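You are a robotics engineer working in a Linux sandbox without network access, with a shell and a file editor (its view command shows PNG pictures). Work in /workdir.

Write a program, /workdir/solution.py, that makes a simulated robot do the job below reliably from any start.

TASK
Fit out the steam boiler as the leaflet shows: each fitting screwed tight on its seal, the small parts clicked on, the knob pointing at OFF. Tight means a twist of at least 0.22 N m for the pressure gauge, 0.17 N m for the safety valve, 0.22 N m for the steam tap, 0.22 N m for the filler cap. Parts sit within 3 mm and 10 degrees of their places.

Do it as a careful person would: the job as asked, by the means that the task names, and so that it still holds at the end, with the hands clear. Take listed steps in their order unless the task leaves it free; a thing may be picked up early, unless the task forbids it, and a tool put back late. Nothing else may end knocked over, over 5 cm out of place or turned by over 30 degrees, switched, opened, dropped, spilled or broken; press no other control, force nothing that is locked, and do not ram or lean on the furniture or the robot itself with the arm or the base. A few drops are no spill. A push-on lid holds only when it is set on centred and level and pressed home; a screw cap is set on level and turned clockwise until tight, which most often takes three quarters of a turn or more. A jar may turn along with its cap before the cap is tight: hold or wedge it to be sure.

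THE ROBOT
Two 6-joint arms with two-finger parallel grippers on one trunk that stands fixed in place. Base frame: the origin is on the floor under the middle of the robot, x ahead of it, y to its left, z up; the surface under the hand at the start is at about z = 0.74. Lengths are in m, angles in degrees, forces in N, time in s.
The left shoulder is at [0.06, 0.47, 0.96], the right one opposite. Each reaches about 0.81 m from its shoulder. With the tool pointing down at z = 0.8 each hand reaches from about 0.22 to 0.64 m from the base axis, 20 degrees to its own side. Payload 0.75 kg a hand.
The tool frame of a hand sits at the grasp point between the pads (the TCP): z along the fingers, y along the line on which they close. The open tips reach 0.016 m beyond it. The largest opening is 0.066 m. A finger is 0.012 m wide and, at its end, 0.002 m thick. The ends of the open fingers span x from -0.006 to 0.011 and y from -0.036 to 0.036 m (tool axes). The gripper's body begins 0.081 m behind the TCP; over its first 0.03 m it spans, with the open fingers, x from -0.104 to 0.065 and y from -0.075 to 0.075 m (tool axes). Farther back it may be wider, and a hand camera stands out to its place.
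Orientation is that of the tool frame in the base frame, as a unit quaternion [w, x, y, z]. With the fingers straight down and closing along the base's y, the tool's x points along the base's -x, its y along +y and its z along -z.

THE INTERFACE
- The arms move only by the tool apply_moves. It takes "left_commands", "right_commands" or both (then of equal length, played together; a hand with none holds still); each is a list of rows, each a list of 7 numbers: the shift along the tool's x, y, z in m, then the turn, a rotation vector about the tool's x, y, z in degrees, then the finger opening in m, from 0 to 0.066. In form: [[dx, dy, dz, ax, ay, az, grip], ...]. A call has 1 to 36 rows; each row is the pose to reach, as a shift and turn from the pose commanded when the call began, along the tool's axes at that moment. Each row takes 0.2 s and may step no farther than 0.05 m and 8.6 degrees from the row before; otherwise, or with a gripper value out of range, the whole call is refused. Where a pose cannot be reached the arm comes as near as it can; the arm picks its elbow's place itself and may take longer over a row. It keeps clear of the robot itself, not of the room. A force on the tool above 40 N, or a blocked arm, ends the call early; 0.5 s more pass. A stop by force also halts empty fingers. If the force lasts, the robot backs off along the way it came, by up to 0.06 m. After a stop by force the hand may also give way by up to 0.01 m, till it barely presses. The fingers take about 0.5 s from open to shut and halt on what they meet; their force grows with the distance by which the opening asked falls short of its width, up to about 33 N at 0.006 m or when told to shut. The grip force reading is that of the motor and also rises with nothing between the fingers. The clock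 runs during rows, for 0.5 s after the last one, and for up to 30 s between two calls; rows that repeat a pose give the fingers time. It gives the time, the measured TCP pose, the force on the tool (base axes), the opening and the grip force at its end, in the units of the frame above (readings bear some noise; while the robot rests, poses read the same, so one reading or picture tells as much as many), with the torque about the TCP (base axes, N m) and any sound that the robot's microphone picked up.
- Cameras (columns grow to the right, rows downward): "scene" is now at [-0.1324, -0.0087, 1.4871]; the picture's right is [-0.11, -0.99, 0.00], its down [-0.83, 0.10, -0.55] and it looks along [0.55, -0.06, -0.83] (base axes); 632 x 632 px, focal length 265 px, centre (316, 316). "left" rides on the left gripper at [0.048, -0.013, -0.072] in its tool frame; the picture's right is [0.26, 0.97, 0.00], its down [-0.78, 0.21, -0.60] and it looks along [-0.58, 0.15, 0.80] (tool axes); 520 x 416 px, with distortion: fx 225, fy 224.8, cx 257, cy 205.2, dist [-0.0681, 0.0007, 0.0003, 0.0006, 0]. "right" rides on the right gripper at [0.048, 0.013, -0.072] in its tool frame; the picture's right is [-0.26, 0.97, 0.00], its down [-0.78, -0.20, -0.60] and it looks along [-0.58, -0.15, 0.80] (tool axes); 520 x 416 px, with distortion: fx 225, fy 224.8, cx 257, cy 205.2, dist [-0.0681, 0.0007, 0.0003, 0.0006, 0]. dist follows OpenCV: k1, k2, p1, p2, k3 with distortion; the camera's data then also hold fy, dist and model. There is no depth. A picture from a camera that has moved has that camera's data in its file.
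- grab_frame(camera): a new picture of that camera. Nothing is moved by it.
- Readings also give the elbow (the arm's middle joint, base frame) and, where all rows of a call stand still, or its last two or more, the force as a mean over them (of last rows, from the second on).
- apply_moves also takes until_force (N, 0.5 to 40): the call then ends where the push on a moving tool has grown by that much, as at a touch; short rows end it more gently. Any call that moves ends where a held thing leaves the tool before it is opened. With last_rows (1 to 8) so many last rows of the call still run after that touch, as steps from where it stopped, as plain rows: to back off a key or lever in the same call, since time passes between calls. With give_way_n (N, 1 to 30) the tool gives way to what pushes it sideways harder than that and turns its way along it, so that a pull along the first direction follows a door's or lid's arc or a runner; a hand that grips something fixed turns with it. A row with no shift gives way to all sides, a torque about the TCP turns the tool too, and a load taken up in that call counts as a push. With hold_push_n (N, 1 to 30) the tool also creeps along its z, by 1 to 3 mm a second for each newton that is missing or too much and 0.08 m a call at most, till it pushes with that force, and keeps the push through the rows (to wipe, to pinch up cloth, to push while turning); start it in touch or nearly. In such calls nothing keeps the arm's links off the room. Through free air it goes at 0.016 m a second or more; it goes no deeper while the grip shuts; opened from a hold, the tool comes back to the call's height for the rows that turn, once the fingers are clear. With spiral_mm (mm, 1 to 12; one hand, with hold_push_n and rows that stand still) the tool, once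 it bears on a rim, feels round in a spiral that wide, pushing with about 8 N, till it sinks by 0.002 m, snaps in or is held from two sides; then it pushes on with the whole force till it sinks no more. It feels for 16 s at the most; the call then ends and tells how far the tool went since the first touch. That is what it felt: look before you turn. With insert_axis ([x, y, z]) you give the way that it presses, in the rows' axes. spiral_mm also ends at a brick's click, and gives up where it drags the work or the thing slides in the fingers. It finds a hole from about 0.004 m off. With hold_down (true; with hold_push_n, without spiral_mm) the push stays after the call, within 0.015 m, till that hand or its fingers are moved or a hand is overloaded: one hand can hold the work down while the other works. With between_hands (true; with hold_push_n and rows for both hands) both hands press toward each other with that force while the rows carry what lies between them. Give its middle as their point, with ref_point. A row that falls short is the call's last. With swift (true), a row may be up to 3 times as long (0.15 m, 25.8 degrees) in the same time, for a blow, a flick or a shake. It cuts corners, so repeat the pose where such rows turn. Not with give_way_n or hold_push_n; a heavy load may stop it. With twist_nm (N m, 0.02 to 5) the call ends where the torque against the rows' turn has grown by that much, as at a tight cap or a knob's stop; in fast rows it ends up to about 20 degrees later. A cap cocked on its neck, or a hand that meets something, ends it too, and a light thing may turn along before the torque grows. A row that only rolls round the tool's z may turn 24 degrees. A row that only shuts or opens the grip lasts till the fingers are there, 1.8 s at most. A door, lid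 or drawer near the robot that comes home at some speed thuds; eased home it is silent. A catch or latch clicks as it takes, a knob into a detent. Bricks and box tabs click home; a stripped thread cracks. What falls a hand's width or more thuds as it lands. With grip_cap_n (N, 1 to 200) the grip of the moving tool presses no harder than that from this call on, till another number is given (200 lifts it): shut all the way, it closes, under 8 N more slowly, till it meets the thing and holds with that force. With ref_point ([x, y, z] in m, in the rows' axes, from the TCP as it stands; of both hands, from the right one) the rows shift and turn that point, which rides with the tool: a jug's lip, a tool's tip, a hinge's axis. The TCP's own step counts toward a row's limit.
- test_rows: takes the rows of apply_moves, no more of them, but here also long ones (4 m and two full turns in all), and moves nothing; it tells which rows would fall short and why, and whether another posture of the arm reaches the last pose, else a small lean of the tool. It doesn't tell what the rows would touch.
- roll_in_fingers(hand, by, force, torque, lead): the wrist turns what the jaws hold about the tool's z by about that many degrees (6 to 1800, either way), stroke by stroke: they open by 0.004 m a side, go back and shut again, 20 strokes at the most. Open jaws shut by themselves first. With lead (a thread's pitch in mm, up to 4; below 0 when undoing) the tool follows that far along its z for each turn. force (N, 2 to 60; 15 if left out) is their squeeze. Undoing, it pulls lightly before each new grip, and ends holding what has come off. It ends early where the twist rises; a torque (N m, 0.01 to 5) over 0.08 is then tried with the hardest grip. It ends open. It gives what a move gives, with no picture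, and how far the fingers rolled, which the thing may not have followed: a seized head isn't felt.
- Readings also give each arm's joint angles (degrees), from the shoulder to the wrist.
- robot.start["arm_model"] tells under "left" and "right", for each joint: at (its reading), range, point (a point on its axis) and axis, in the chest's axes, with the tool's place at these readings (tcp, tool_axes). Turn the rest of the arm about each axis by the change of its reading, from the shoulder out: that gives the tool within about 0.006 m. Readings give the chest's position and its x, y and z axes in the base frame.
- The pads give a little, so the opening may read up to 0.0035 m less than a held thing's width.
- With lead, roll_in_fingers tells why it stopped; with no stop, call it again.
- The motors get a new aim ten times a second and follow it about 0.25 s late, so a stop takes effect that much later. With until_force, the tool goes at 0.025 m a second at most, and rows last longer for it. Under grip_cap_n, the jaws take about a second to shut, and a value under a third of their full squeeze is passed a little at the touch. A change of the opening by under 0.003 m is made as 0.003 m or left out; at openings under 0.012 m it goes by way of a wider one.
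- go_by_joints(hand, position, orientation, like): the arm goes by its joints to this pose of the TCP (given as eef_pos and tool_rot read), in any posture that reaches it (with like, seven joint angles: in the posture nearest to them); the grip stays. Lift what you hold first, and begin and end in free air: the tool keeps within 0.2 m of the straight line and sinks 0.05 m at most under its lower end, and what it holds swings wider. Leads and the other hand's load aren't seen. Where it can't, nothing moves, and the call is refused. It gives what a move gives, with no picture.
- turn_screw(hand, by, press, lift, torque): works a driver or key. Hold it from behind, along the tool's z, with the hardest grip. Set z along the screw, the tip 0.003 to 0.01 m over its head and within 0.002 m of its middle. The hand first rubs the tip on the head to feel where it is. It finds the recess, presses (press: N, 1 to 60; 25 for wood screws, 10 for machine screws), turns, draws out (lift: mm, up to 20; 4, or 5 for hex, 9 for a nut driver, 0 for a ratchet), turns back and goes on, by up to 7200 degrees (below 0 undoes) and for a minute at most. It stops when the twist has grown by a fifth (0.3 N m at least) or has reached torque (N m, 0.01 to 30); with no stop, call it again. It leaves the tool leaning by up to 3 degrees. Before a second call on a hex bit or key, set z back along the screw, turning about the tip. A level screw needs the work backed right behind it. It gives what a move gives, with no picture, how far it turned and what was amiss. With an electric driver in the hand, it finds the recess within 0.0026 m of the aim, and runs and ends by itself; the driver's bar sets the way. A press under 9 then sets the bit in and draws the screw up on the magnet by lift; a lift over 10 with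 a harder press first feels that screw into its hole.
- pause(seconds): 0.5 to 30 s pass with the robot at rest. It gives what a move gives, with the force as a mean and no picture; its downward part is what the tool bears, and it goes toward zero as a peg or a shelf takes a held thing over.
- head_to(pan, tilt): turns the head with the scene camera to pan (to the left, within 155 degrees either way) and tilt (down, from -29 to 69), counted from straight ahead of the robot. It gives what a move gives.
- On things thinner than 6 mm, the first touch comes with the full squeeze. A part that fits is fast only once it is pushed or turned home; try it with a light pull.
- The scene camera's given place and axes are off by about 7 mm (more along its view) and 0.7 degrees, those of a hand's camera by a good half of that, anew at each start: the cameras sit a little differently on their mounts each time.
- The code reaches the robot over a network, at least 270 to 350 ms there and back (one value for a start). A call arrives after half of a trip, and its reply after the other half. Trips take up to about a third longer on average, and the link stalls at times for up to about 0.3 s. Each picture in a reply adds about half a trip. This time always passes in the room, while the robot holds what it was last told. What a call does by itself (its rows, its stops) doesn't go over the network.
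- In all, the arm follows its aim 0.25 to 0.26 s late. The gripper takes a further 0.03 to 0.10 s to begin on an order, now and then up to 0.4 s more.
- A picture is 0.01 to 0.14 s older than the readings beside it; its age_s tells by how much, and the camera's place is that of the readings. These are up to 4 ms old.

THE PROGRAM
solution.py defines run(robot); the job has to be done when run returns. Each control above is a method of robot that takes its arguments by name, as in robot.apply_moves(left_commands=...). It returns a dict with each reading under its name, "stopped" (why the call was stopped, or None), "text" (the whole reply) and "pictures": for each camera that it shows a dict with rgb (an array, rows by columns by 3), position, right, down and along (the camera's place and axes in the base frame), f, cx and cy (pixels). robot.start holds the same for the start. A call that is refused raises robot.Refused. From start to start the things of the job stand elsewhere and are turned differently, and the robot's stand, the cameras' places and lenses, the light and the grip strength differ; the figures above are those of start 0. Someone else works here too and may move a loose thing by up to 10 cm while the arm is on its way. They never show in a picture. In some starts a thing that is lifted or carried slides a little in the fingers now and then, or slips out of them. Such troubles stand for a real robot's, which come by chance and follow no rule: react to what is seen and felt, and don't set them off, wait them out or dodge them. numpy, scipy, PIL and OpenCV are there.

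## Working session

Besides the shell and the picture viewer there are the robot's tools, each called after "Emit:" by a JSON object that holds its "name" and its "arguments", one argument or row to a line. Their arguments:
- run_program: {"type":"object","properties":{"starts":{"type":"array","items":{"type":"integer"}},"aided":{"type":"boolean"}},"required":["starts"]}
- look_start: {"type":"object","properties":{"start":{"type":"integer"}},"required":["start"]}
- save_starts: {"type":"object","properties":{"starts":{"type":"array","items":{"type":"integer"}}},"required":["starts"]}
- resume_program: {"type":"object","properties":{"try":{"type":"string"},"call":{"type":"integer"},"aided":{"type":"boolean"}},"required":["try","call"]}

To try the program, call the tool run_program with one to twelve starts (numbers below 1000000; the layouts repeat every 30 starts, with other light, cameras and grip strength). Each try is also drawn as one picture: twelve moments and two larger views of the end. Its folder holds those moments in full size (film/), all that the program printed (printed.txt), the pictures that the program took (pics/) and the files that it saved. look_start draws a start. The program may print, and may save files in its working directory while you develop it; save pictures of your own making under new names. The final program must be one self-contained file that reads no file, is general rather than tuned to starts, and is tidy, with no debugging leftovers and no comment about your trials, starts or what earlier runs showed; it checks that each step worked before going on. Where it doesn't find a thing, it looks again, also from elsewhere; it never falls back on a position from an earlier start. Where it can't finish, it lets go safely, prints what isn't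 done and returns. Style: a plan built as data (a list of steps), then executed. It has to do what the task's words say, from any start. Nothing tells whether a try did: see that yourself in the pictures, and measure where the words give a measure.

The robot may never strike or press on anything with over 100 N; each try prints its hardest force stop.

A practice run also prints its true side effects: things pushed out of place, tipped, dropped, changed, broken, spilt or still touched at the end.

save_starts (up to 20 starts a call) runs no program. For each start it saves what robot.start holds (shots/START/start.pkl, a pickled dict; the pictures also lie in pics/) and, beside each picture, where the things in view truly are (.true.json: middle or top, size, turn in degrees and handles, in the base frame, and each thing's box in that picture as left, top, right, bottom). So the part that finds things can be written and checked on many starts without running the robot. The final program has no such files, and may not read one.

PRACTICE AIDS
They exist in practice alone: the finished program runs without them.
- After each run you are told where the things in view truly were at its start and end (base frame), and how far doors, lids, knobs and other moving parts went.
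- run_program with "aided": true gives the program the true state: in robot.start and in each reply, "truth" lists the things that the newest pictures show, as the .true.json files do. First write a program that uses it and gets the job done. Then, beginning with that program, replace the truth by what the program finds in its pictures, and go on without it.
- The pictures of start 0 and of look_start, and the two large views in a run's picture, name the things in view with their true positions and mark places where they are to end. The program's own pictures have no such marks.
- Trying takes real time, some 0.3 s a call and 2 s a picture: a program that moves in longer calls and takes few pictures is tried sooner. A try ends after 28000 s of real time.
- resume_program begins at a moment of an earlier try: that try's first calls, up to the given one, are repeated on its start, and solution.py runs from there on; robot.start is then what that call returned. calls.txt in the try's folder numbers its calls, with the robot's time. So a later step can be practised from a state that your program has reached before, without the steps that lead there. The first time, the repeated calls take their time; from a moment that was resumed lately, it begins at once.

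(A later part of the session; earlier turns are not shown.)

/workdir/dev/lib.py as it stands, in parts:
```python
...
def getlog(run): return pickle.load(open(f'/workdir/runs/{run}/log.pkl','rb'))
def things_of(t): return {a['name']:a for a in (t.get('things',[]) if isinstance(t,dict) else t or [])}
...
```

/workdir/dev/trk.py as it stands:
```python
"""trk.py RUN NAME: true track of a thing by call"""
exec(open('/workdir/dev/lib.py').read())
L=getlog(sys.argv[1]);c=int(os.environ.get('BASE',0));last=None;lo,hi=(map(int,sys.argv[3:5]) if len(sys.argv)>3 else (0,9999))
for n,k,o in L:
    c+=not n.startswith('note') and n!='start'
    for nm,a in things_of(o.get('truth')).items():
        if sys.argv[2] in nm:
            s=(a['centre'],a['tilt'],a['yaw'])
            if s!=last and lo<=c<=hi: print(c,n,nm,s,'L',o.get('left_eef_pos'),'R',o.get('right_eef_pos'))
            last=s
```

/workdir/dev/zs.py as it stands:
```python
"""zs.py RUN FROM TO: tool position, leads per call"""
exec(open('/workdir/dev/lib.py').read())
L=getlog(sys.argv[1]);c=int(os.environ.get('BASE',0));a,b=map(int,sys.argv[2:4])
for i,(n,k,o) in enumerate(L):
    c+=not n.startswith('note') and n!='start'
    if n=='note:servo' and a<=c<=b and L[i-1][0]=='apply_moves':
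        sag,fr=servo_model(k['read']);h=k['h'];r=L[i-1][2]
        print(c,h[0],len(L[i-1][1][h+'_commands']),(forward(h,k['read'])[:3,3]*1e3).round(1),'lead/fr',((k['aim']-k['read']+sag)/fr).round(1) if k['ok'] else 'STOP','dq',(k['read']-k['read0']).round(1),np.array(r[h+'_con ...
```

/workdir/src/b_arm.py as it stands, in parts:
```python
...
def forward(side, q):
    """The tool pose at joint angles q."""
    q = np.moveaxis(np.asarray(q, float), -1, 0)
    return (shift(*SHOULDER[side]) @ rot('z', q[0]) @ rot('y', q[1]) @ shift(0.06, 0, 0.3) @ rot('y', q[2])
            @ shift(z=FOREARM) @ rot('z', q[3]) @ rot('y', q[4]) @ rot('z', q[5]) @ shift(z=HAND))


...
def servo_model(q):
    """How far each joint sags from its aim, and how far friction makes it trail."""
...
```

```bash
cd /workdir && cat > dev/t53.py <<'E'
exec(open('/workdir/dev/lib.py').read())
L=getlog(sys.argv[1]);a,b=map(int,sys.argv[2:4]);c=0
print(L[0][2]['left_eef_pos'],L[0][2]['left_tool_rot'],L[0][2]['left_joint angles'] if 'left_joint angles' in L[0][2] else list(L[0][2]))
for i,(n,k,o) in enumerate(L):
    c+=not n.startswith('note') and n!='start'
    if n=='note:servo' and a<=c<=b and L[i-1][0]=='apply_moves':
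        h=k['h'];sag,fr=servo_model(k['read']);r=L[i-1][2]
        print(c,len(L[i-1][1][h+'_commands']),'da',(k['aim']-k['aim0']).round(2),'dq',(k['read']-k['read0']).round(2),'lead',(k['aim']+sag-k['read']).round(2),(forward(h,k['read'])[:3,3]*1e3).round(1))
E
python3 dev/t53.py 067_start8 52 124 | cut -c1-220
```

```text
[0.3485, 0.0635, 1.0083] [-0.004, 0.0, 1.0, 0.007] [54.7, 30.2, 0.0, 56.2, 0.0, 94.5, 54.6]
52 18 da [-42.64 -20.24 -16.29  41.12  -1.18  55.49] dq [-42.09 -20.38 -15.34  40.11  -0.83  55.24] lead [-0.44 -1.13 -0.19  0.28  0.    0.2 ] [ 306.4 -415.  1062.3]
53 11 da [-18.16  61.73 -32.37   8.51 -30.1  -91.52] dq [-17.83  60.7  -31.17   8.06 -29.85 -91.45] lead [-0.12  1.16 -0.51  0.09 -0.19 -0.32] [506.5 246.1 810.2]
55 8 da [ 0.14  2.45  1.81  0.27 -3.23 -0.55] dq [-0.05  2.42  0.8   0.41 -3.33 -0.48] lead [ 0.07  1.2   0.48 -0.04 -0.09 -0.39] [506.3 245.8 785.7]
57 3 da [ 0.11  1.02  0.01  0.09 -0.66 -0.37] dq [ 0.04  1.    0.04  0.02 -0.19 -0.37] lead [ 0.14  1.22  0.45  0.03 -0.57 -0.38] [504.1 247.5 776.8]
58 1 da [ 0.02  0.45 -0.09  0.08 -0.54 -0.09] dq [ 0.    0.38  0.06 -0.01 -0.54 -0.07] lead [ 0.15  1.29  0.29  0.12 -0.57 -0.4 ] [504.2 247.2 773.2]
59 1 da [ 0.02  0.39 -0.1   0.09 -0.43 -0.07] dq [ 0.04  0.3  -0.05  0.03 -0.73 -0.41] lead [ 0.14  1.39  0.23  0.19 -0.27 -0.05] [505.9 246.4 770.8]
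60 1 da [ 0.    0.14  0.04  0.07 -0.14  0.11] dq [ 0.    0.27 -0.04  0.28 -0.09  0.08] lead [ 0.13  1.26  0.31 -0.02 -0.32 -0.02] [506.1 247.2 768.8]
61 2 da [0. 0. 0. 0. 0. 0.] dq [-0.03 -0.05  0.26  0.22 -0.16 -0.08] lead [ 0.16  1.31  0.05 -0.24 -0.16  0.06] [505.5 247.9 768.2]
62 2 da [0. 0. 0. 0. 0. 0.] dq [ 0.06  0.06 -0.06 -0.19 -0.06  0.06] lead [ 0.11  1.25  0.11 -0.05 -0.11  0.  ] [505.7 247.7 767.8]
63 19 da [-0.02 -6.34 -1.43 -0.78  5.36  1.27] dq [ 0.07 -3.87 -1.03 -0.76  5.    1.27] lead [ 0.01 -1.25 -0.26 -0.07  0.25  0.  ] [506.2 247.6 805.8]
65 31 da [-22.48   0.22 -16.95  -4.16  13.32  81.1 ] dq [-22.28  -2.49 -17.65  -4.23  14.21  81.4 ] lead [-0.19  1.55  0.53  0.02 -0.62 -0.3 ] [408.5  51.7 914.2]
67 1 da [-0.1   0.42  0.42  0.16 -0.57 -0.17] dq [ 0.    0.31  0.87 -0.   -1.33 -0.13] lead [-0.29  1.66  0.07  0.19  0.14 -0.33] [408.7  51.2 906.9]
68 1 da [-0.1   0.41  0.43  0.17 -0.51 -0.15] dq [-0.08  0.67  0.09  0.3  -0.06 -0.19] lead [-0.32  1.41  0.41  0.06 -0.32 -0.29] [408.4  52.  900.2]
69 1 da [-0.08  0.21  0.31  0.06 -0.48 -0.08] dq [-0.19  0.2   0.32  0.03 -0.51 -0.11] lead [-0.21  1.42  0.39  0.08 -0.28 -0.27] [407.1  50.8 896.7]
70 1 da [ 0.04  0.19  0.3   0.04 -0.45 -0.01] dq [ 0.    0.17  0.22  0.01 -0.39 -0.04] lead [-0.17  1.44  0.46  0.11 -0.34 -0.23] [407.2  50.7 894. ]
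71 1 da [ 0.03  0.08  0.14  0.03 -0.19  0.02] dq [ 0.    0.07  0.33  0.01 -0.39 -0.04] lead [-0.14  1.45  0.27  0.13 -0.14 -0.17] [407.1  50.9 891.7]
73 1 da [ 0.02  0.32  0.11  0.06 -0.31 -0.01] dq [ 0.    0.31  0.14  0.01 -0.45 -0.1 ] lead [-0.12  1.46  0.24  0.17 -0.01 -0.08] [407.4  50.5 888.1]
74 1 da [ 0.02  0.25  0.23  0.06 -0.37  0.01] dq [-0.02  0.4   0.01  0.31  0.03 -0.08] lead [-0.08  1.32  0.45 -0.08 -0.41  0.01] [407.7  51.5 884.4]
75 1 da [ 0.01  0.16  0.2  -0.06 -0.42  0.01] dq [-0.04  0.11  0.11  0.14 -0.41 -0.12] lead [-0.03  1.37  0.54 -0.28 -0.41  0.14] [408.2  50.9 882.9]
76 1 da [ 0.02  0.06  0.17 -0.12 -0.22  0.07] dq [ 0.02  0.23  0.1  -0.4  -0.17  0.31] lead [-0.03  1.2   0.61  0.   -0.47 -0.11] [407.1  50.4 880.1]
77 1 da [ 0.04 -0.04  0.07  0.03 -0.08 -0.02] dq [-0.02 -0.01  0.04  0.07 -0.13 -0.05] lead [ 0.03  1.17  0.64 -0.03 -0.42 -0.08] [407.3  50.2 880. ]
78 1 da [ 0.05 -0.04  0.08  0.01 -0.05 -0.  ] dq [0. 0. 0. 0. 0. 0.] lead [ 0.08  1.13  0.72 -0.02 -0.47 -0.08] [407.3  50.2 880. ]
79 1 da [ 0.05 -0.04  0.08  0.01 -0.05 -0.  ] dq [ 0.03  0.03  0.03 -0.1  -0.12  0.05] lead [ 0.1   1.06  0.77  0.09 -0.41 -0.13] [407.4  50.  879.6]
80 1 da [ 0.04 -0.06  0.1   0.05 -0.03 -0.02] dq [0.05 0.02 0.12 0.04 0.02 0.03] lead [ 0.08  0.98  0.76  0.1  -0.46 -0.19] [407.5  50.9 878.8]
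81 1 da [ 0.    0.21  0.26  0.05 -0.44 -0.1 ] dq [-0.03  0.04  0.17  0.08 -0.31 -0.04] lead [ 0.11  1.15  0.84  0.07 -0.58 -0.26] [407.6  50.7 877.6]
82 1 da [ 0.01  0.14  0.24  0.02 -0.39 -0.09] dq [ 0.01 -0.03  0.44  0.02 -0.42 -0.04] lead [ 0.11  1.31  0.64  0.07 -0.55 -0.31] [407.3  51.3 875.6]
83 1 da [ 0.    0.23  0.08  0.02 -0.31 -0.08] dq [ 0.06  0.16  0.22 -0.12 -0.59 -0.21] lead [ 0.06  1.38  0.5   0.21 -0.27 -0.18] [407.8  50.8 873. ]
84 2 da [0. 0. 0. 0. 0. 0.] dq [-0.01  0.18  0.06  0.32 -0.06 -0.02] lead [ 0.07  1.2   0.44 -0.1  -0.21 -0.16] [408.3  51.6 871.1]
85 6 da [-0.03 -4.26 -4.9  -0.25  6.62  0.93] dq [ 0.05 -1.94 -4.   -0.37  6.34  0.85] lead [-0.01 -1.12 -0.45  0.02  0.06 -0.08] [407.6  52.6 909.2]
87 23 da [ -0.44  -2.5    3.82   0.61  -2.04 151.89] dq [ -0.33  -2.38   2.61   0.75  -1.57 151.39] lead [-0.13 -1.27  0.77 -0.13 -0.4   0.42] [404.7  55.2 918.2]
89 1 da [-0.05  2.5   0.84 -0.08 -1.03 -0.11] dq [-0.16 -0.09  1.45  0.05 -1.52  0.12] lead [-0.02  1.32  0.15 -0.26  0.09  0.19] [402.9  55.1 911.6]
90 1 da [ 0.05  0.34  0.07 -0.12 -0.36 -0.08] dq [ 0.    0.19  0.13 -0.24 -0.23 -0.08] lead [ 0.02  1.47  0.09 -0.14 -0.04  0.19] [402.3  54.6 909.1]
91 1 da [ 0.06  0.32  0.12 -0.02 -0.43 -0.05] dq [-0.03  0.39  0.11  0.01 -0.33  0.04] lead [ 0.11  1.4   0.11 -0.17 -0.14  0.11] [402.3  54.2 905. ]
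92 1 da [ 0.08  0.14  0.06 -0.03 -0.25 -0.04] dq [ 0.    0.2  -0.01  0.09 -0.11 -0.04] lead [ 0.18  1.34  0.17 -0.29 -0.28  0.1 ] [402.7  54.2 903.2]
94 1 da [ 0.07  0.17  0.39  0.   -0.65 -0.07] dq [ 0.01  0.3   0.09 -0.07 -0.63 -0.04] lead [ 0.24  1.21  0.47 -0.23 -0.3   0.07] [403.4  52.9 900.1]
95 1 da [ 0.07  0.05  0.59  0.03 -0.64 -0.07] dq [ 0.13  0.11  0.54  0.01 -0.5   0.06] lead [ 0.18  1.16  0.52 -0.2  -0.43 -0.06] [403.8  54.4 896.3]
96 1 da [-0.01  0.06  0.29  0.03 -0.4  -0.11] dq [-0.01  0.04  0.23  0.01 -0.26 -0.05] lead [ 0.17  1.18  0.58 -0.18 -0.57 -0.12] [403.6  54.5 894.8]
97 1 da [-0.01  0.04  0.14  0.02 -0.23 -0.08] dq [-0.01  0.21  0.    0.   -0.06  0.09] lead [ 0.17  1.01  0.72 -0.16 -0.74 -0.29] [403.5  54.5 892.8]
98 1 da [-0.    0.13  0.35  0.04 -0.55 -0.16] dq [ 0.08 -0.06  0.45 -0.14 -1.04 -0.19] lead [ 0.09  1.2   0.61  0.01 -0.24 -0.25] [404.5  53.4 891.2]
99 1 da [-0.04  0.07  0.36  0.09 -0.29 -0.09] dq [ 0.03 -0.03  0.61  0.03 -0.75 -0.06] lead [ 0.03  1.29  0.36  0.08  0.22 -0.28] [404.5  53.8 888.4]
100 1 da [-0.05  0.16  0.19  0.08 -0.14 -0.08] dq [ 0.01  0.02 -0.01 -0.   -0.01  0.01] lead [-0.04  1.44  0.57  0.16  0.08 -0.37] [404.6  53.8 888.3]
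101 1 da [-0.06  0.16  0.2   0.09 -0.15 -0.08] dq [-0.06  0.03  0.2   0.11 -0.29 -0.25] lead [-0.03  1.57  0.56  0.13  0.23 -0.2 ] [404.4  53.6 887.1]
102 1 da [-0.03  0.18  0.17  0.04 -0.11  0.01] dq [-0.04  0.04  0.16  0.18 -0.19 -0.  ] lead [-0.03  1.7   0.57 -0.01  0.31 -0.19] [404.5  53.8 886. ]
103 1 da [-0.02  0.19  0.13 -0.03 -0.09  0.01] dq [ 0.01 -0.01  0.04  0.   -0.03  0.  ] lead [-0.05  1.91  0.66 -0.04  0.25 -0.18] [404.5  53.9 885.9]
104 1 da [-0.02  0.21  0.11 -0.03 -0.08  0.  ] dq [-0.02 -0.06  0.44  0.02 -0.54  0.03] lead [-0.05  2.18  0.33 -0.08  0.71 -0.21] [404.2  53.9 884.3]
105 1 da [-0.01  0.28 -0.03 -0.04  0.05 -0.  ] dq [ 0.03  0.37 -0.13 -0.09  0.33  0.06] lead [-0.09  2.09  0.43 -0.03  0.43 -0.27] [403.6  54.7 881.4]
106 1 da [-0.02  0.26  0.03  0.01 -0.21 -0.05] dq [-0.    0.47  0.03  0.    0.16 -0.04] lead [-0.11  1.88  0.43 -0.03  0.06 -0.29] [402.8  55.8 876.8]
107 1 da [-0.02  0.25  0.05  0.02 -0.49 -0.07] dq [ 0.    0.02  0.03  0.   -0.04 -0.01] lead [-0.13  2.11  0.46 -0.01 -0.39 -0.35] [402.8  55.8 876.5]
108 1 da [-0.02  0.26  0.05  0.02 -0.49 -0.07] dq [-0.01  0.19 -0.03  0.01 -0.33  0.08] lead [-0.13  2.18  0.53  0.   -0.55 -0.5 ] [403.3  54.9 875. ]
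109 1 da [-0.01  0.18  0.18  0.02 -0.48 -0.11] dq [ 0.03  0.2   0.09  0.02 -0.45 -0.02] lead [-0.17  2.17  0.63  0.01 -0.58 -0.6 ] [404.   54.4 872.8]
110 1 da [-0.03  0.12  0.28  0.02 -0.45 -0.12] dq [-0.07  0.22 -0.05  0.11 -0.24 -0.25] lead [-0.14  2.07  0.96 -0.08 -0.79 -0.48] [404.2  53.6 871.1]
111 1 da [ 0.    0.05  0.41 -0.02 -0.49 -0.03] dq [ 0.    0.01  0.02  0.   -0.03 -0.  ] lead [-0.13  2.11  1.35 -0.1  -1.25 -0.5 ] [404.2  53.6 870.9]
112 1 da [ 0.    0.06  0.4  -0.02 -0.48 -0.03] dq [ 0.04  0.21  0.68  0.04 -1.05  0.02] lead [-0.17  1.96  1.07 -0.16 -0.68 -0.56] [404.4  53.9 865.7]
113 1 da [-0.02  0.12  0.28 -0.03 -0.36 -0.07] dq [-0.04  0.1   0.05  0.11 -0.22 -0.21] lead [-0.16  1.98  1.3  -0.3  -0.82 -0.42] [404.6  53.6 864.6]
114 2 da [ 0.17 -0.42 -0.85  0.02  0.66  0.57] dq [0. 0. 0. 0. 0. 0.] lead [ 0.01  1.56  0.44 -0.29 -0.16  0.15] [404.6  53.6 864.6]
115 1 da [ 0.    0.47  0.13 -0.05  0.02 -0.  ] dq [ 0.04  0.04 -0.08 -0.1   0.12  0.08] lead [-0.02  1.98  0.66 -0.24 -0.26  0.07] [404.6  53.7 864.6]
116 1 da [ 0.    0.47  0.13 -0.05  0.02  0.  ] dq [-0.03 -0.17  0.33  0.11 -0.4  -0.1 ] lead [ 0.01  2.62  0.46 -0.4   0.15  0.17] [404.6  53.7 864.6]
117 1 da [ 0.    0.47  0.13 -0.05  0.02  0.  ] dq [0. 0. 0. 0. 0. 0.] lead [ 0.01  3.08  0.59 -0.45  0.18  0.17] [404.6  53.7 864.6]
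118 1 da [ 0.    0.47  0.13 -0.05  0.02 -0.  ] dq [0. 0. 0. 0. 0. 0.] lead [ 0.01  3.55  0.72 -0.5   0.2   0.17] [404.6  53.7 864.6]
119 1 da [ 0.    0.47  0.13 -0.05  0.02 -0.  ] dq [0. 0. 0. 0. 0. 0.] lead [ 0.01  4.01  0.85 -0.55  0.21  0.17] [404.6  53.7 864.6]
120 1 da [ 0.    0.47  0.13 -0.05  0.02 -0.  ] dq [ 0.   -0.01  0.   -0.01  0.    0.12] lead [ 0.    4.49  0.99 -0.59  0.23  0.05] [404.6  53.7 864.7]
121 4 da [-0.   -4.49 -0.99  0.57 -0.23 -0.05] dq [-0.02  0.01  0.    0.   -0.01 -0.02] lead [ 0.02 -0.01  0.   -0.02  0.01  0.02] [404.5  53.6 864.6]
122 5 da [-0.   -3.45 -4.05 -0.39  6.24  0.8 ] dq [ 0.08 -2.6  -3.06 -0.3   5.61  0.76] lead [-0.07 -0.88 -0.97 -0.11  0.65  0.05] [404.4  55.  903.5]
123 2 da [0. 0. 0. 0. 0. 0.] dq [ 0.01  0.03 -0.15 -0.01  0.28  0.04] lead [-0.08 -0.92 -0.82 -0.11  0.37  0.02] [404.3  55.3 903.9]
```

```bash
cd /workdir && grep -n "turn\|strokes\|seat" runs/067_start3/printed.txt | cut -c1-170 | head -70
```

```text
7:  seat c126 [ 0.3 -0.3  8.7] tilt 1.3 head 104 [0.453, 0.054, 0.868] y-74.0 t0
12:  seat c165 [ 0.2 -0.1 15. ] tilt 3.7 head -7 [0.453, 0.055, 0.878] y-165.0 t0
13:  strokes c165 left 135 lean 30
14:  turn 135 w 48.7 z 902.4 Tt 0.20 [-19.  14.  -4.] [0.453, 0.055, 0.877] y59.0 t0 
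15:  turn 135 w 49.0 z 905.5 Tt -0.14 [-19.  13.   0.] [0.453, 0.055, 0.876] y-76.0 t0 
16:  turn 135 w 48.4 z 904.8 Tt -0.15 [-19.  13.   0.] [0.453, 0.055, 0.876] y149.0 t0 
17:  turn 135 w 49.0 z 903.6 Tt -0.15 [-18.  13.  -0.] [0.453, 0.055, 0.875] y15.0 t0 
18:  turn 135 w 48.7 z 902.8 Tt -0.20 [-18.  15.   1.] [0.453, 0.055, 0.874] y-120.0 t0 
19:  turn 135 w 49.0 z 902.5 Tt -0.14 [-20.  16.   0.] [0.453, 0.055, 0.873] y106.0 t0 
20:  turn 135 w 48.7 z 901.4 Tt -0.16 [-19.  13.  -1.] [0.453, 0.055, 0.873] y-30.0 t0 
21:  turn 133 w 49.0 z 900.0 Tt -0.22 [-20.  15.   0.] [0.453, 0.055, 0.872] y-164.0 t0 
23:  turn 0 w 49.0 z 900.5 Tt 0.12 [-12.  21.  -8.] [0.453, 0.055, 0.872] y-164.0 t0 ['stopped in row 3 (left hand): the torque grew by t']
25:  turn 2 w 48.7 z 904.3 Tt 0.29 [-10.  20.  -0.] [0.453, 0.055, 0.872] y-164.0 t0 ['stopped in row 3 (left hand): the torque grew by t']
26:  seat c224 [-0.4 -0.4  8.9] tilt 0.5 head -5 [0.453, 0.055, 0.872] y-164.0 t0
32:  seat c275 [-0.3 -0.  12.6] tilt 0.4 head -2 [0.545, -0.045, 0.886] y179.0 t0
33:  strokes c275 right 75 lean 38
35:  turn 75 w 23.6 z 900.0 Tt 0.05 [14. 18.  5.] [0.545, -0.045, 0.886] y103.0 t0 ['stopped in row 22 (right hand): the force on the t']
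36:  turn 75 w 12.7 z 929.5 Tt 0.02 [-18. -23.  -0.] [0.545, -0.045, 0.886] y27.0 t0 
37:  turn 73 w 12.7 z 928.4 Tt -0.02 [-15. -20.   1.] [0.545, -0.045, 0.885] y-48.0 t0 
38:  turn 73 w 12.7 z 928.5 Tt -0.03 [-18. -22.  -0.] [0.545, -0.045, 0.885] y-123.0 t0 
39:  turn 73 w 12.7 z 927.7 Tt -0.00 [-17. -21.   1.] [0.545, -0.045, 0.885] y160.0 t0 
40:  turn 75 w 12.7 z 926.9 Tt 0.04 [-19. -23.   0.] [0.545, -0.045, 0.884] y84.0 t0 
41:  turn 73 w 12.7 z 928.3 Tt -0.02 [-17. -20.  -0.] [0.545, -0.045, 0.884] y8.0 t0 
42:  turn 73 w 12.7 z 927.0 Tt -0.02 [-15. -20.   0.] [0.545, -0.045, 0.884] y-67.0 t0 
43:  turn 73 w 12.7 z 926.3 Tt 0.06 [-16. -21.   1.] [0.545, -0.045, 0.884] y-141.0 t0 
44:  turn 73 w 12.7 z 926.1 Tt 0.01 [-17. -22.   1.] [0.545, -0.045, 0.883] y142.0 t0 
45:  turn 73 w 12.7 z 925.1 Tt 0.02 [-15. -20.   0.] [0.545, -0.045, 0.883] y67.0 t0 
46:  turn 75 w 12.7 z 925.2 Tt 0.01 [-18. -23.   0.] [0.545, -0.045, 0.883] y-8.0 t0 
47:  turn 73 w 12.7 z 926.0 Tt 0.03 [-15. -20.  -1.] [0.545, -0.045, 0.882] y-84.0 t0 
48:  turn 75 w 12.7 z 925.6 Tt -0.02 [-18. -22.   0.] [0.545, -0.045, 0.882] y-159.0 t0 
49:  turn 75 w 12.7 z 925.4 Tt -0.08 [-19. -22.   0.] [0.545, -0.045, 0.882] y-166.0 t0 
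50:  turn 73 w 11.8 z 927.9 Tt 0.04 [-12. -18.   0.] [0.545, -0.045, 0.882] y-166.0 t0 
51:  turn 73 w 12.7 z 924.8 Tt -0.03 [-18. -23.  -1.] [0.545, -0.045, 0.882] y-166.0 t0 
52:  turn 75 w 12.1 z 927.1 Tt 0.05 [-12. -20.   0.] [0.545, -0.045, 0.882] y-166.0 t0 
53:  turn 73 w 11.8 z 928.0 Tt 0.01 [-13. -19.  -0.] [0.545, -0.045, 0.882] y-166.0 t0 
54:  turn 73 w 12.1 z 927.2 Tt 0.08 [-12. -20.   0.] [0.545, -0.045, 0.882] y-166.0 t0 
55:  turn 75 w 0.0 z 932.3 Tt -0.00 [-6. -7. -1.] [0.545, -0.045, 0.882] y-166.0 t0 ['stopped in row 22 (right hand): the held thing lef']
56:  turn 75 w 0.0 z 932.4 Tt 0.00 [-7. -7. -2.] [0.545, -0.045, 0.882] y-166.0 t0 ['stopped in row 22 (right hand): the held thing lef']
57:  turn 75 w 12.1 z 927.7 Tt 0.05 [-12. -18.   0.] [0.545, -0.045, 0.882] y-166.0 t0 
58:  turn 73 w 11.8 z 927.9 Tt 0.02 [-12. -19.  -0.] [0.545, -0.045, 0.882] y-166.0 t0 
59:  turn 75 w 12.7 z 925.2 Tt -0.05 [-18. -21.  -1.] [0.545, -0.045, 0.882] y-167.0 t0 
61:  strokes c398 right 75 lean 38
62:  turn 75 w 23.6 z 907.0 Tt -0.10 [-19. -23.  -3.] [0.545, -0.045, 0.882] y179.0 t0 
63:  turn 75 w 23.6 z 909.5 Tt -0.15 [-16. -20.   0.] [0.545, -0.045, 0.882] y179.0 t0 
64:  turn 75 w 23.2 z 908.7 Tt -0.18 [-17. -21.   0.] [0.545, -0.045, 0.882] y179.0 t0 
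66:  turn 16 w 23.9 z 911.0 Tt 0.03 [1. 3. 0.] [0.545, -0.045, 0.882] y180.0 t0 ['stopped in row 5 (right hand): the torque grew by ']
67:  turn 75 w 11.8 z 926.9 Tt 0.02 [-12. -18.  -0.] [0.545, -0.045, 0.882] y180.0 t0 
68:  turn 75 w 11.8 z 927.6 Tt 0.02 [-12. -19.   0.] [0.545, -0.045, 0.882] y180.0 t0 
69:  turn 67 w 0.0 z 930.5 Tt -0.05 [1. 1. 1.] [0.545, -0.045, 0.882] y180.0 t0 ['stopped in row 21 (right hand): the held thing lef']
70:  turn 38 w 0.0 z 932.4 Tt -0.09 [-2. -0.  0.] [0.545, -0.045, 0.882] y180.0 t0 ['stopped in row 13 (right hand): the held thing lef']
71:  turn 49 w 0.0 z 931.2 Tt -0.08 [6. 7. 1.] [0.545, -0.045, 0.882] y180.0 t0 ['stopped in row 17 (right hand): the held thing lef']
72:  turn 67 w 0.0 z 932.4 Tt -0.06 [5. 8. 2.] [0.545, -0.045, 0.882] y180.0 t0 ['stopped in row 21 (right hand): the held thing lef']
73:  turn 75 w 11.8 z 928.5 Tt 0.05 [-10. -17.  -0.] [0.545, -0.045, 0.882] y180.0 t0 
74:  turn 75 w 12.1 z 927.6 Tt 0.04 [-12. -19.   0.] [0.545, -0.045, 0.882] y180.0 t0 
75:  turn 75 w 11.8 z 928.3 Tt 0.01 [-11. -18.   1.] [0.545, -0.045, 0.882] y180.0 t0 
76:  turn 75 w 12.7 z 925.2 Tt -0.02 [-17. -23.  -0.] [0.545, -0.045, 0.882] y180.0 t0 
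77:  turn 75 w 12.7 z 925.0 Tt -0.00 [-17. -22.  -0.] [0.545, -0.045, 0.882] y180.0 t0 
78:  turn 75 w 12.7 z 926.1 Tt -0.06 [-17. -23.   1.] [0.545, -0.045, 0.882] y180.0 t0 
79:  turn 75 w 12.7 z 924.2 Tt -0.02 [-18. -24.  -1.] [0.545, -0.045, 0.882] y180.0 t0 
80:  turn 75 w 11.8 z 928.0 Tt -0.00 [-11. -18.   0.] [0.545, -0.045, 0.882] y180.0 t0 
81:  turn 75 w 12.1 z 927.8 Tt 0.03 [-10. -18.   0.] [0.545, -0.045, 0.882] y180.0 t0 
82:  turn 75 w 11.8 z 927.6 Tt 0.04 [-12. -19.   0.] [0.545, -0.045, 0.882] y180.0 t0 
83:  turn 75 w 12.7 z 925.8 Tt -0.01 [-18. -22.  -1.] [0.545, -0.045, 0.882] y180.0 t0 
84:  turn 75 w 11.8 z 928.3 Tt 0.04 [-12. -18.  -3.] [0.545, -0.045, 0.882] y180.0 t0 
85:  turn 75 w 12.7 z 924.8 Tt -0.01 [-18. -22.   0.] [0.545, -0.045, 0.882] y180.0 t0 
86:  turn 75 w 12.4 z 927.1 Tt 0.01 [-14. -20.  -0.] [0.545, -0.045, 0.882] y180.0 t0 
87:  turn 75 w 12.7 z 925.7 Tt -0.01 [-17. -23.   1.] [0.545, -0.045, 0.882] y180.0 t0 
88:  turn 75 w 11.8 z 928.1 Tt 0.01 [-10. -18.   0.] [0.545, -0.045, 0.882] y180.0 t0 
90:  strokes c533 right 75 lean 38
91:  turn 75 w 23.6 z 905.3 Tt -0.13 [-18. -23.  -3.] [0.545, -0.045, 0.882] y179.0 t0 
```

```bash
cd /workdir && python3 - <<'E'
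exec(open('dev/lib.py').read())
L=getlog('067_start0');c=0
for n,k,o in L:
    c+=not n.startswith('note') and n!='start'
    t=things_of(o.get('truth')).get('green seal')
    if t and c in (205,207,209,211,243): print(c,t)
E
ls runs/067_start0 | head -30
```

```text
205 {'name': 'green seal', 'centre': [0.495, -0.094, 0.868], 'size': [0.03, 0.03, 0.004], 'yaw': -136.0, 'tilt': 1, 'foot_top_z': [0.866, 0.87]}
207 {'name': 'green seal', 'centre': [0.494, -0.094, 0.86], 'size': [0.03, 0.03, 0.004], 'yaw': -125.0, 'tilt': 35, 'foot_top_z': [0.849, 0.87]}
209 {'name': 'green seal', 'centre': [0.494, -0.094, 0.86], 'size': [0.03, 0.03, 0.004], 'yaw': -125.0, 'tilt': 35, 'foot_top_z': [0.849, 0.87]}
211 {'name': 'green seal', 'centre': [0.494, -0.094, 0.86], 'size': [0.03, 0.03, 0.004], 'yaw': -125.0, 'tilt': 35, 'foot_top_z': [0.849, 0.87]}
243 {'name': 'green seal', 'centre': [0.494, -0.094, 0.86], 'size': [0.03, 0.03, 0.004], 'yaw': -134.0, 'tilt': 32, 'foot_top_z': [0.848, 0.872]}
calls.txt
ck_black_seal.pkl
ck_red_seal.pkl
ck_strainer.pkl
ck_survey.pkl
film
film.png
log.pkl
pics
printed.txt
solution.py
```

```bash
cd /workdir && cut -c1-150 runs/067_start8/printed.txt | grep -v "^   press" | head -70; cut -c1-150 runs/067_start0/printed.txt | grep -v "^   press" | head -70
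```

```text
ck survey 51
missing []
== black seal t122 c51
 plan black seal c51 cost 0.7 left hold 0 final True tilts 7 8
  peck c83 [0. 0.] err [ 0.1 -0.1 -4.8 -0.2 -0.   0.1] w 48.9 [0.402, 0.056, 0.872] y149.0 t1 
  seat c86 [-0.3  0.1 29. ] tilt 1.4 head -30 [0.402, 0.056, 0.872] y149.0 t1
  seat c124 [ 0.4 -1.   4.5] tilt 0.8 head -31 [0.404, 0.054, 0.847] y149.0 t0
ck black_seal 124
== green seal t245 c124
 plan green seal c124 cost 7.5 left hold 0 final False tilts 7 8
 plan green seal c147 cost 4.6 right hold 1 final True tilts 7 8
!! 159 stopped in row 1 (right hand): the force on the tool passed its limit at 40 N (the reading
green seal, try 1: the right arm was stopped: stopped in row 1 (right hand): the force on the tool passed its limit at 40 N (the readings are from aft
 plan green seal c171 cost 4.5 right hold 1 final True tilts 7 8
  peck c217 [0. 0.] err [ 0.8  0.6  0.   0.  -0.2 -0. ] w 6.3 [0.496, -0.144, 0.865] y-148.0 t1 
  seat c220 [ 0.1  0.6 18.9] tilt 6.9 head 1 [0.495, -0.144, 0.862] y-148.0 t6
  seat c254 [0.5 0.6 3.9] tilt 1.2 head -0 [0.496, -0.144, 0.847] y-147.0 t0
ck green_seal 254
== red seal t434 c254
 plan red seal c254 cost 2.9 left hold 0 final True tilts 37 38
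  peck c280 [0. 0.] err [-0.1  0.1 16.   0.3  0.  -0. ] w 24.6 [0.494, -0.044, 0.863] y156.0 t0 
!! 290 stopped in row 2 (left hand): the force on the tool passed its limit at 44 N (the readings
  seat c294 [0.7 0.4 6.6] tilt 0.9 head -13 [0.496, -0.044, 0.85] y155.0 t1
  seat c325 [0.2 0.6 3.9] tilt 0.1 head -12 [0.495, -0.044, 0.847] y155.0 t0
ck red_seal 325
== blue seal t533 c325
 plan blue seal c325 cost 1.8 left hold 0 final True tilts 22 23
  peck c351 [0. 0.] err [-0.6 -0.2 15.3  0.4  0.5  0.1] w 21.0 [0.494, 0.055, 0.864] y164.0 t2 
  seat c365 [ 0.  -0.6  4.1] tilt 0.5 head -30 [0.495, 0.055, 0.847] y164.0 t0
ck blue_seal 365
== strainer t588 c365
 plan strainer c365 cost 0.1 left hold 0 final True tilts 7 7
  peck c399 [0. 0.] err [ 0.4 -0.1  1.  -0.  -0.3 -0. ] w 3.0 [0.403, 0.055, 0.869] y163.0 t3 
  seat c402 [0.5 0.8 9.2] tilt 0.5 head -17 [0.403, 0.056, 0.868] y162.0 t0
ck strainer 402
END t651 cpu 46 undone []
ck survey 50
missing []
== black seal t124 c50
 plan black seal c50 cost inf left hold 0 final True tilts 135 135
black seal, try 1: no hand can bring the black seal to its place
 plan black seal c60 cost 0.6 left hold 0 final True tilts 0 0
  peck c108 [0. 0.] err [-0.7  0.2 -3.7 -0.  -0.2 -0.1] w 48.6 [0.402, 0.105, 0.871] y175.0 t3 
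  seat c111 [0.3 0.7 9.4] tilt 4.4 head 3 [0.403, 0.106, 0.853] y176.0 t12
  seat c147 [0.6 0.8 4.4] tilt 1.2 head 4 [0.403, 0.106, 0.847] y177.0 t0
ck black_seal 147
== green seal t274 c147
 plan green seal c147 cost 7.9 left hold 0 final False tilts 0 0
green seal, try 1: the green seal is not where it was
 plan green seal c182 cost 4.5 right hold 1 final True tilts 7 8
  peck c206 [0. 0.] err [-0.6  0.1 -0.7 -0.   0.1  0.2] w 6.6 [0.494, -0.095, 0.865] y-136.0 t1 
  seat c209 [-1.2  0.6 17.8] tilt 2.6 head -94 [0.494, -0.094, 0.86] y-125.0 t35
!! 239 stopped in row 1 (right hand): the force on the tool passed its limit at 40 N (the reading
  seat c243 [-0.   0.1 10.4] tilt 0.6 head -96 [0.494, -0.094, 0.86] y-134.0 t32
green seal, try 2: the green seal is not down on its seat
 plan green seal c253 cost 1.5 right hold 0 final True tilts 3 30
green seal, try 3: the green seal is not seen in the hand
FAILED green seal
== red seal t493 c286
 plan red seal c286 cost 2.2 left hold 0 final True tilts 30 30
  peck c328 [0. 0.] err [-0.2  0.5 17.1  0.1  0.1 -0.1] w 24.8 [0.494, 0.006, 0.864] y163.0 t1 
  seat c343 [ 0.2 -0.8  7.6] tilt 0.6 head -15 [0.495, 0.004, 0.85] y163.0 t0
  seat c375 [ 0.6 -0.8  4.3] tilt 0.2 head -13 [0.496, 0.004, 0.847] y163.0 t0
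ck red_seal 375
== blue seal t608 c375
 plan blue seal c375 cost 1.4 left hold 0 final True tilts 7 7
blue seal, try 1: the blue seal sits badly in the hand
!! 404 stopped in row 1 (left hand): the force on the tool passed its limit at 58 N (the readings
 plan blue seal c414 cost 2.3 left hold 0 final True tilts 7 7
blue seal, try 2: the fingers missed the blue seal
 plan blue seal c435 cost 2.3 left hold 0 final True tilts 8 7
blue seal, try 3: the fingers missed the blue seal
FAILED blue seal
== strainer t745 c458
 plan strainer c458 cost 0.1 left hold 0 final True tilts 0 0
  peck c487 [0. 0.] err [-0.  -0.6 -0.3 -0.2  0.  -0.1] w 3.2 [0.402, 0.105, 0.869] y-179.0 t3 
  seat c490 [-0.4 -1.1  8.5] tilt 2.2 head -1 [0.403, 0.104, 0.868] y-180.0 t0
ck strainer 490
END t798 cpu 49 undone ['green seal', 'blue seal']
```

```bash
cd /workdir && python3 dev/fits.py 067_start0 376 460 all | cut -c1-150; python3 dev/zs.py 067_start0 414 436 | cut -c1-170; python3 dev/trk.py 067_start0 'blue seal' 400 460 | cut -c1-150
```

```text
#56 c377 confirm blue seal 0.80/1.04 est [452.1 379.2 763.5] tilt 0 | true [0.454, 0.379, 0.764] 0 -118.0 420_left.png
#57 c379 confirm blue seal 0.81/1.06 est [452.4 379.1 763.3] tilt 0 | true [0.454, 0.379, 0.764] 0 -118.0 422_left.png
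#58 c393 hand blue seal 0.75/1.00 est [451.3 379.2 804.5] tilt 3 | true [0.453, 0.378, 0.806] 3 -119.0 436_left.png
#59 c395 hand blue seal 0.78/1.05 est [494.7 108.2 895. ] tilt 1 | true [0.496, 0.107, 0.896] 4 -162.0 438_left.png
#61 c416 confirm blue seal 0.75/1.03 est [337.1 383.4 741.6] tilt 0 | true [0.341, 0.383, 0.742] 0 -31.0 460_left.png
#62 c418 confirm blue seal 0.78/1.04 est [336.7 383.2 742. ] tilt 0 | true [0.341, 0.383, 0.742] 0 -31.0 463_left.png
#63 c437 confirm blue seal 0.76/1.02 est [336.7 382.8 742.1] tilt 0 | true [0.341, 0.383, 0.742] 0 -25.0 482_left.png
#64 c439 confirm blue seal 0.78/1.06 est [336.8 382.7 742.3] tilt 0 | true [0.341, 0.383, 0.742] 0 -25.0 484_left.png
#65 c460 confirm strainer 0.81/1.10 est [288.9 230.8 759.4] tilt 0 | true [0.291, 0.23, 0.759] 0 105.0 506_left.png
415 l 22 [346.5 382.8 797.7] lead/fr [-1.5  1.   0.6  0.4 -0.8 -2.3] dq [ -22.7    7.8    2.8   19.5  -14.2 -175.4] [3. 1. 6.] w37.8
417 l 6 [345.8 382.6 773.1] lead/fr [-1.   0.8  1.3 -1.7 -2.2  0. ] dq [-0.2  4.2  0.3 -0.1 -4.3 -0.7] [ 4. -1.  6.] w37.8
419 l 3 [344.5 381.8 764.6] lead/fr [-0.8  0.9 -0.   0.6  0.5 -0.4] dq [-0.1  1.   0.9 -0.7 -2.7  1. ] [ 4. -1.  6.] w37.8
420 l 1 [342.8 382.1 760.1] lead/fr [-0.2  0.9 -0.7  1.8  0.5 -1.2] dq [-0.   0.8  0.  -0.1 -0.4  0.1] [-2. -1.  6.] w37.8
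421 l 1 [342.  383.  758.7] lead/fr [-0.7  1.  -1.4  2.6 -0.5 -1.6] dq [ 0.1  0.3 -0.1  0.   0.1 -0. ] [-8.  1.  6.] w37.8
422 l 1 [343.3 384.1 756.9] lead/fr [-0.4  0.9 -1.7 -0.3 -0.3  0.9] dq [-0.   0.4 -0.2  0.8 -0.2 -0.8] [-10.   4.   6.] w37.8
423 l 1 [344.9 383.6 756.9] lead/fr [-0.4  0.9 -1.7 -1.3 -0.1  1.8] dq [-0.1  0.1 -0.2  0.1 -0.1 -0.1] [-10.   3.   6.] w37.8
424 l 1 [344.8 383.2 756.9] lead/fr [ 0.1  0.9 -1.8 -2.1 -0.2  2.3] dq [-0.1  0.  -0.  -0.   0.   0. ] [-10.   5.   5.] w37.8
425 l 2 [346.  382.2 757. ] lead/fr [ 0.4  0.9 -1.5 -0.8  0.4  0.6] dq [-0.   0.  -0.1 -0.3 -0.2  0.4] [-9.  4.  4.] w15.0
426 l 2 [346.  382.3 757. ] lead/fr [ 0.2  0.9 -1.5 -0.8  0.4  0.5] dq [ 0. -0.  0.  0. -0.  0.] [-9.  3.  4.] w22.7
427 l 11 [347.4 380.9 797.6] lead/fr [-0.5 -1.  -1.3  1.4  0.8 -0.3] dq [ 0.1 -6.8 -0.8  0.3  7.7 -0.7] [ -3.   1. -10.] w22.7
428 l 3 [345.9 379.4 876.2] lead/fr [ 0.3 -1.  -1.6  0.7  1.9 -0.5] dq [ -0.1 -11.4  -3.8   0.6  15.3  -0.8] [ -1.   2. -10.] w22.7
429 r 2 [ 300.2 -417.3 1060.9] lead/fr [ 0.5 -0.8  0.3 -0.6  0.8 -2. ] dq [ 0.2  0.  -0.  -0.1  0.   0.2] [-2. -2. -1.] w51.1
430 l 10 [342.  370.1 872.7] lead/fr [-0.9 -0.9  0.8  0.5 -0.5  1. ] dq [-6.1 -4.1  5.8  7.7 -9.4 55.8] [13. -6. -2.] w66.1
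432 l 2 [321.1 378.9 860.8] lead/fr [ 2.  -1.   1.3 -1.5 -1.7  1. ] dq [ 4.3 -1.3  4.6 -7.6 -1.8  4.5] [12. -5. -3.] w66.1
434 l 3 [309.3 352.4 854.3] lead/fr [-2.3 -0.9  1.   0.5 -1.5 -0.2] dq [-10.3  -1.3   3.4   8.4  -6.    0.7] [13. -6. -3.] w66.1
436 l 15 [343.8 382.7 796.7] lead/fr [ 3.6  0.8 -1.6 -1.3  0.4  0.2] dq [ 13.6  17.8  -9.1 -11.6   1.6 -71.6] [-11.   2.   4.] w37.1
400 apply_moves blue seal ([0.341, 0.383, 0.749], 3, -28.0) L [0.3418, 0.3793, 0.7565] R [0.3002, -0.4173, 1.0609]
401 apply_moves blue seal ([0.341, 0.383, 0.748], 3, -28.0) L [0.3418, 0.3794, 0.756] R [0.3002, -0.4173, 1.0609]
404 apply_moves blue seal ([0.341, 0.383, 0.742], 0, -31.0) L [0.3385, 0.3765, 0.756] R [0.3002, -0.4174, 1.0609]
425 apply_moves blue seal ([0.341, 0.382, 0.742], 1, -25.0) L [0.346, 0.3822, 0.757] R [0.3003, -0.4178, 1.0609]
426 apply_moves blue seal ([0.341, 0.383, 0.742], 0, -25.0) L [0.346, 0.3823, 0.757] R [0.3003, -0.4178, 1.0609]
448 apply_moves blue seal ([0.341, 0.383, 0.742], 0, -24.0) L [0.3468, 0.3839, 0.7573] R [0.3002, -0.4173, 1.0609]
450 apply_moves blue seal ([0.343, 0.382, 0.783], 0, -24.0) L [0.3488, 0.3832, 0.7978] R [0.3002, -0.4172, 1.0609]
451 apply_moves blue seal ([0.343, 0.382, 0.861], 0, -24.0) L [0.3484, 0.3811, 0.8763] R [0.3002, -0.4172, 1.0609]
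452 apply_moves blue seal ([0.343, 0.382, 0.862], 0, -24.0) L [0.3482, 0.3809, 0.8768] R [0.3002, -0.4174, 1.0609]
453 apply_moves blue seal ([0.343, 0.382, 0.742], 0, -24.0) L [0.3485, 0.3808, 0.8783] R [0.3002, -0.4174, 1.0609]
```

View /tmp/m.png

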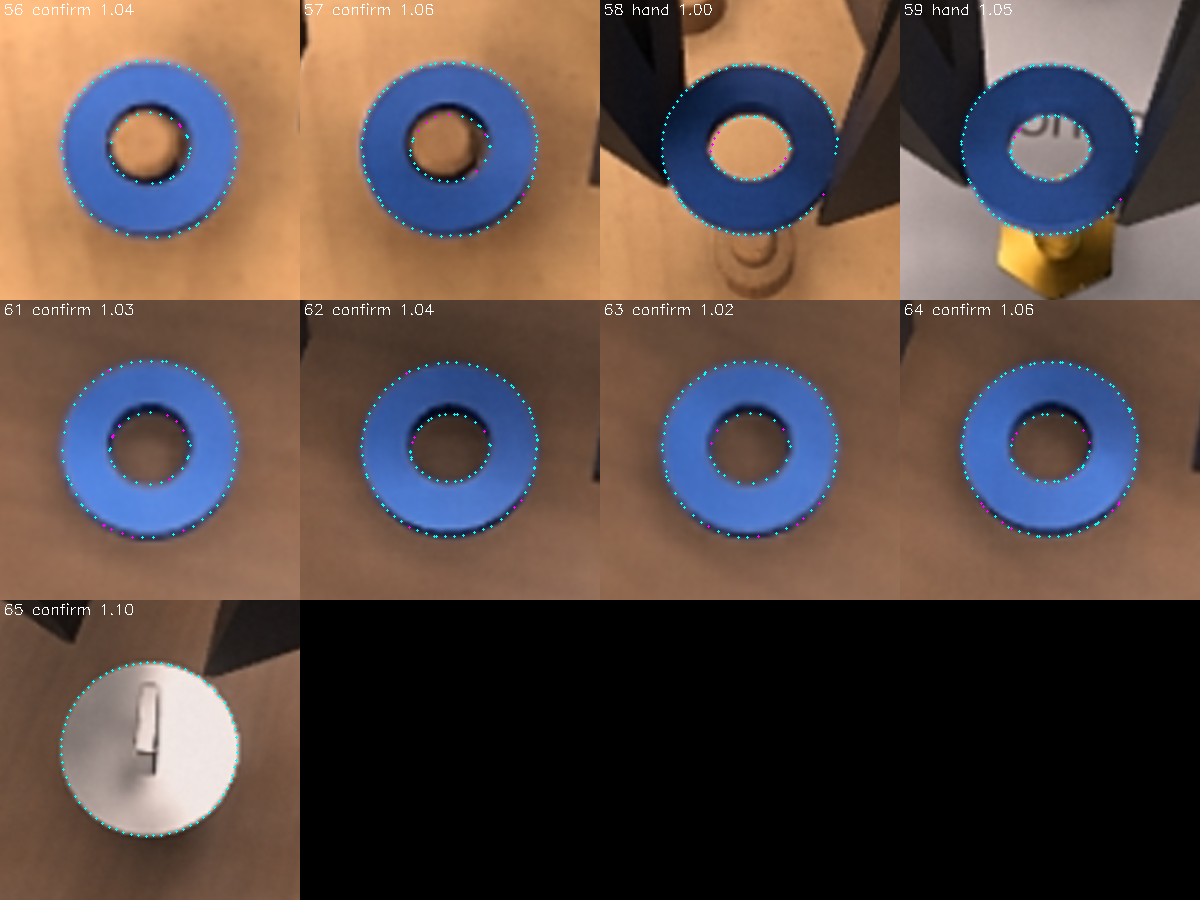

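```bash
cd /workdir && cut -c1-150 runs/067_start6/printed.txt | grep -v "^   press" | head -40; python3 dev/trk.py 067_start6 'pressure gauge' 1 180 | cut -c1-150; python3 dev/fits.py 067_start6 46 180 | cut -c1-150
```

```text
ck survey 46
missing []
== steam tap t111 c46
 plan steam tap c46 cost 2.9 right hold 0 final True tilts 56 45
steam tap, try 1: the steam tap is not where it was
 plan steam tap c60 cost 4.9 right hold 0 final False tilts 5 6
steam tap, try 2: the steam tap is not where it was
 plan steam tap c95 cost 1.7 right hold 0 final True tilts 58 38
steam tap, try 3: the steam tap is not where it was
FAILED steam tap
== pressure gauge t234 c103
 plan pressure gauge c103 cost 2.3 right hold 0 final False tilts 7 7
pressure gauge, try 1: the pressure gauge is not where it was
The pressure gauge is nowhere to be seen.
FAILED pressure gauge
== red handwheel t463 c178
 plan red handwheel c178 cost 1.9 right hold 0 final True tilts 30 30
  peck c225 [0. 0.] err [ 0.5 -0.5  1.9 -0.1 -0.3  0.1] w 37.8 [0.546, -0.044, 0.905] y45.0 t3 
red handwheel, try 1: the red handwheel is not seen on its site
 plan red handwheel c250 cost inf left hold 0 final True tilts 135 135
red handwheel, try 2: no hand can bring the red handwheel to its place
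 plan red handwheel c260 cost inf left hold 0 final True tilts 135 135
red handwheel, try 3: no hand can bring the red handwheel to its place
FAILED red handwheel
END t606 cpu 117 undone ['steam tap', 'pressure gauge', 'red handwheel']
105 grab_frame pressure gauge ([0.334, -0.283, 0.772], 75, 69.0) L None R None
106 apply_moves pressure gauge ([0.325, -0.271, 0.76], 63, 112.0) L [0.2961, 0.4187, 1.0648] R [0.3524, -0.3519, 0.8291]
107 apply_moves pressure gauge ([0.326, -0.27, 0.76], 63, 107.0) L [0.2961, 0.4187, 1.0648] R [0.3524, -0.3519, 0.8291]
#1 c48 confirm steam tap 0.26/0.40 est [ 519.2 -262.9  759.5] tilt 98 | true [0.54, -0.257, 0.751] 95 -2.0 065_right.png
#2 c50 confirm steam tap 0.28/0.33 est [ 519.2 -261.8  757.6] tilt 96 | true [0.54, -0.257, 0.751] 95 -2.0 067_right.png
#3 c62 confirm steam tap 0.46/0.65 est [ 531.  -263.5  751.1] tilt 95 | true [0.54, -0.257, 0.751] 95 -2.0 081_right.png
#4 c64 confirm steam tap 0.49/0.67 est [ 531.  -263.7  751.2] tilt 95 | true [0.54, -0.257, 0.751] 95 -2.0 084_right.png
#5 c76 hand steam tap 0.43/0.57 est [ 530.7 -263.9  787.6] tilt 94 | true [0.54, -0.257, 0.788] 95 -2.0 097_right.png
#6 c78 hand steam tap 0.50/0.65 est [ 467.6 -423.9  805.6] tilt 95 | true [0.48, -0.418, 0.806] 95 4.0 099_right.png
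#7 c85 confirm steam tap 0.16/0.23 est [ 461.4 -424.5  763.1] tilt 95 | true [0.475, -0.421, 0.751] 95 3.0 107_right.png
#8 c97 confirm steam tap 0.08/0.13 est [ 463.5 -427.7  763.2] tilt 95 | true [0.475, -0.421, 0.751] 95 3.0 121_right.png
#9 c105 confirm pressure gauge 0.01/-0.15 est [ 344.8 -367.3  762.6] tilt 0 | true [0.334, -0.283, 0.772] 75 69.0 131_right.png
#10 c180 confirm red handwheel 0.55/0.80 est [351.4 -99.2 749.6] tilt 0 | true [0.359, -0.097, 0.748] 0 -2.0 217_right.png
```

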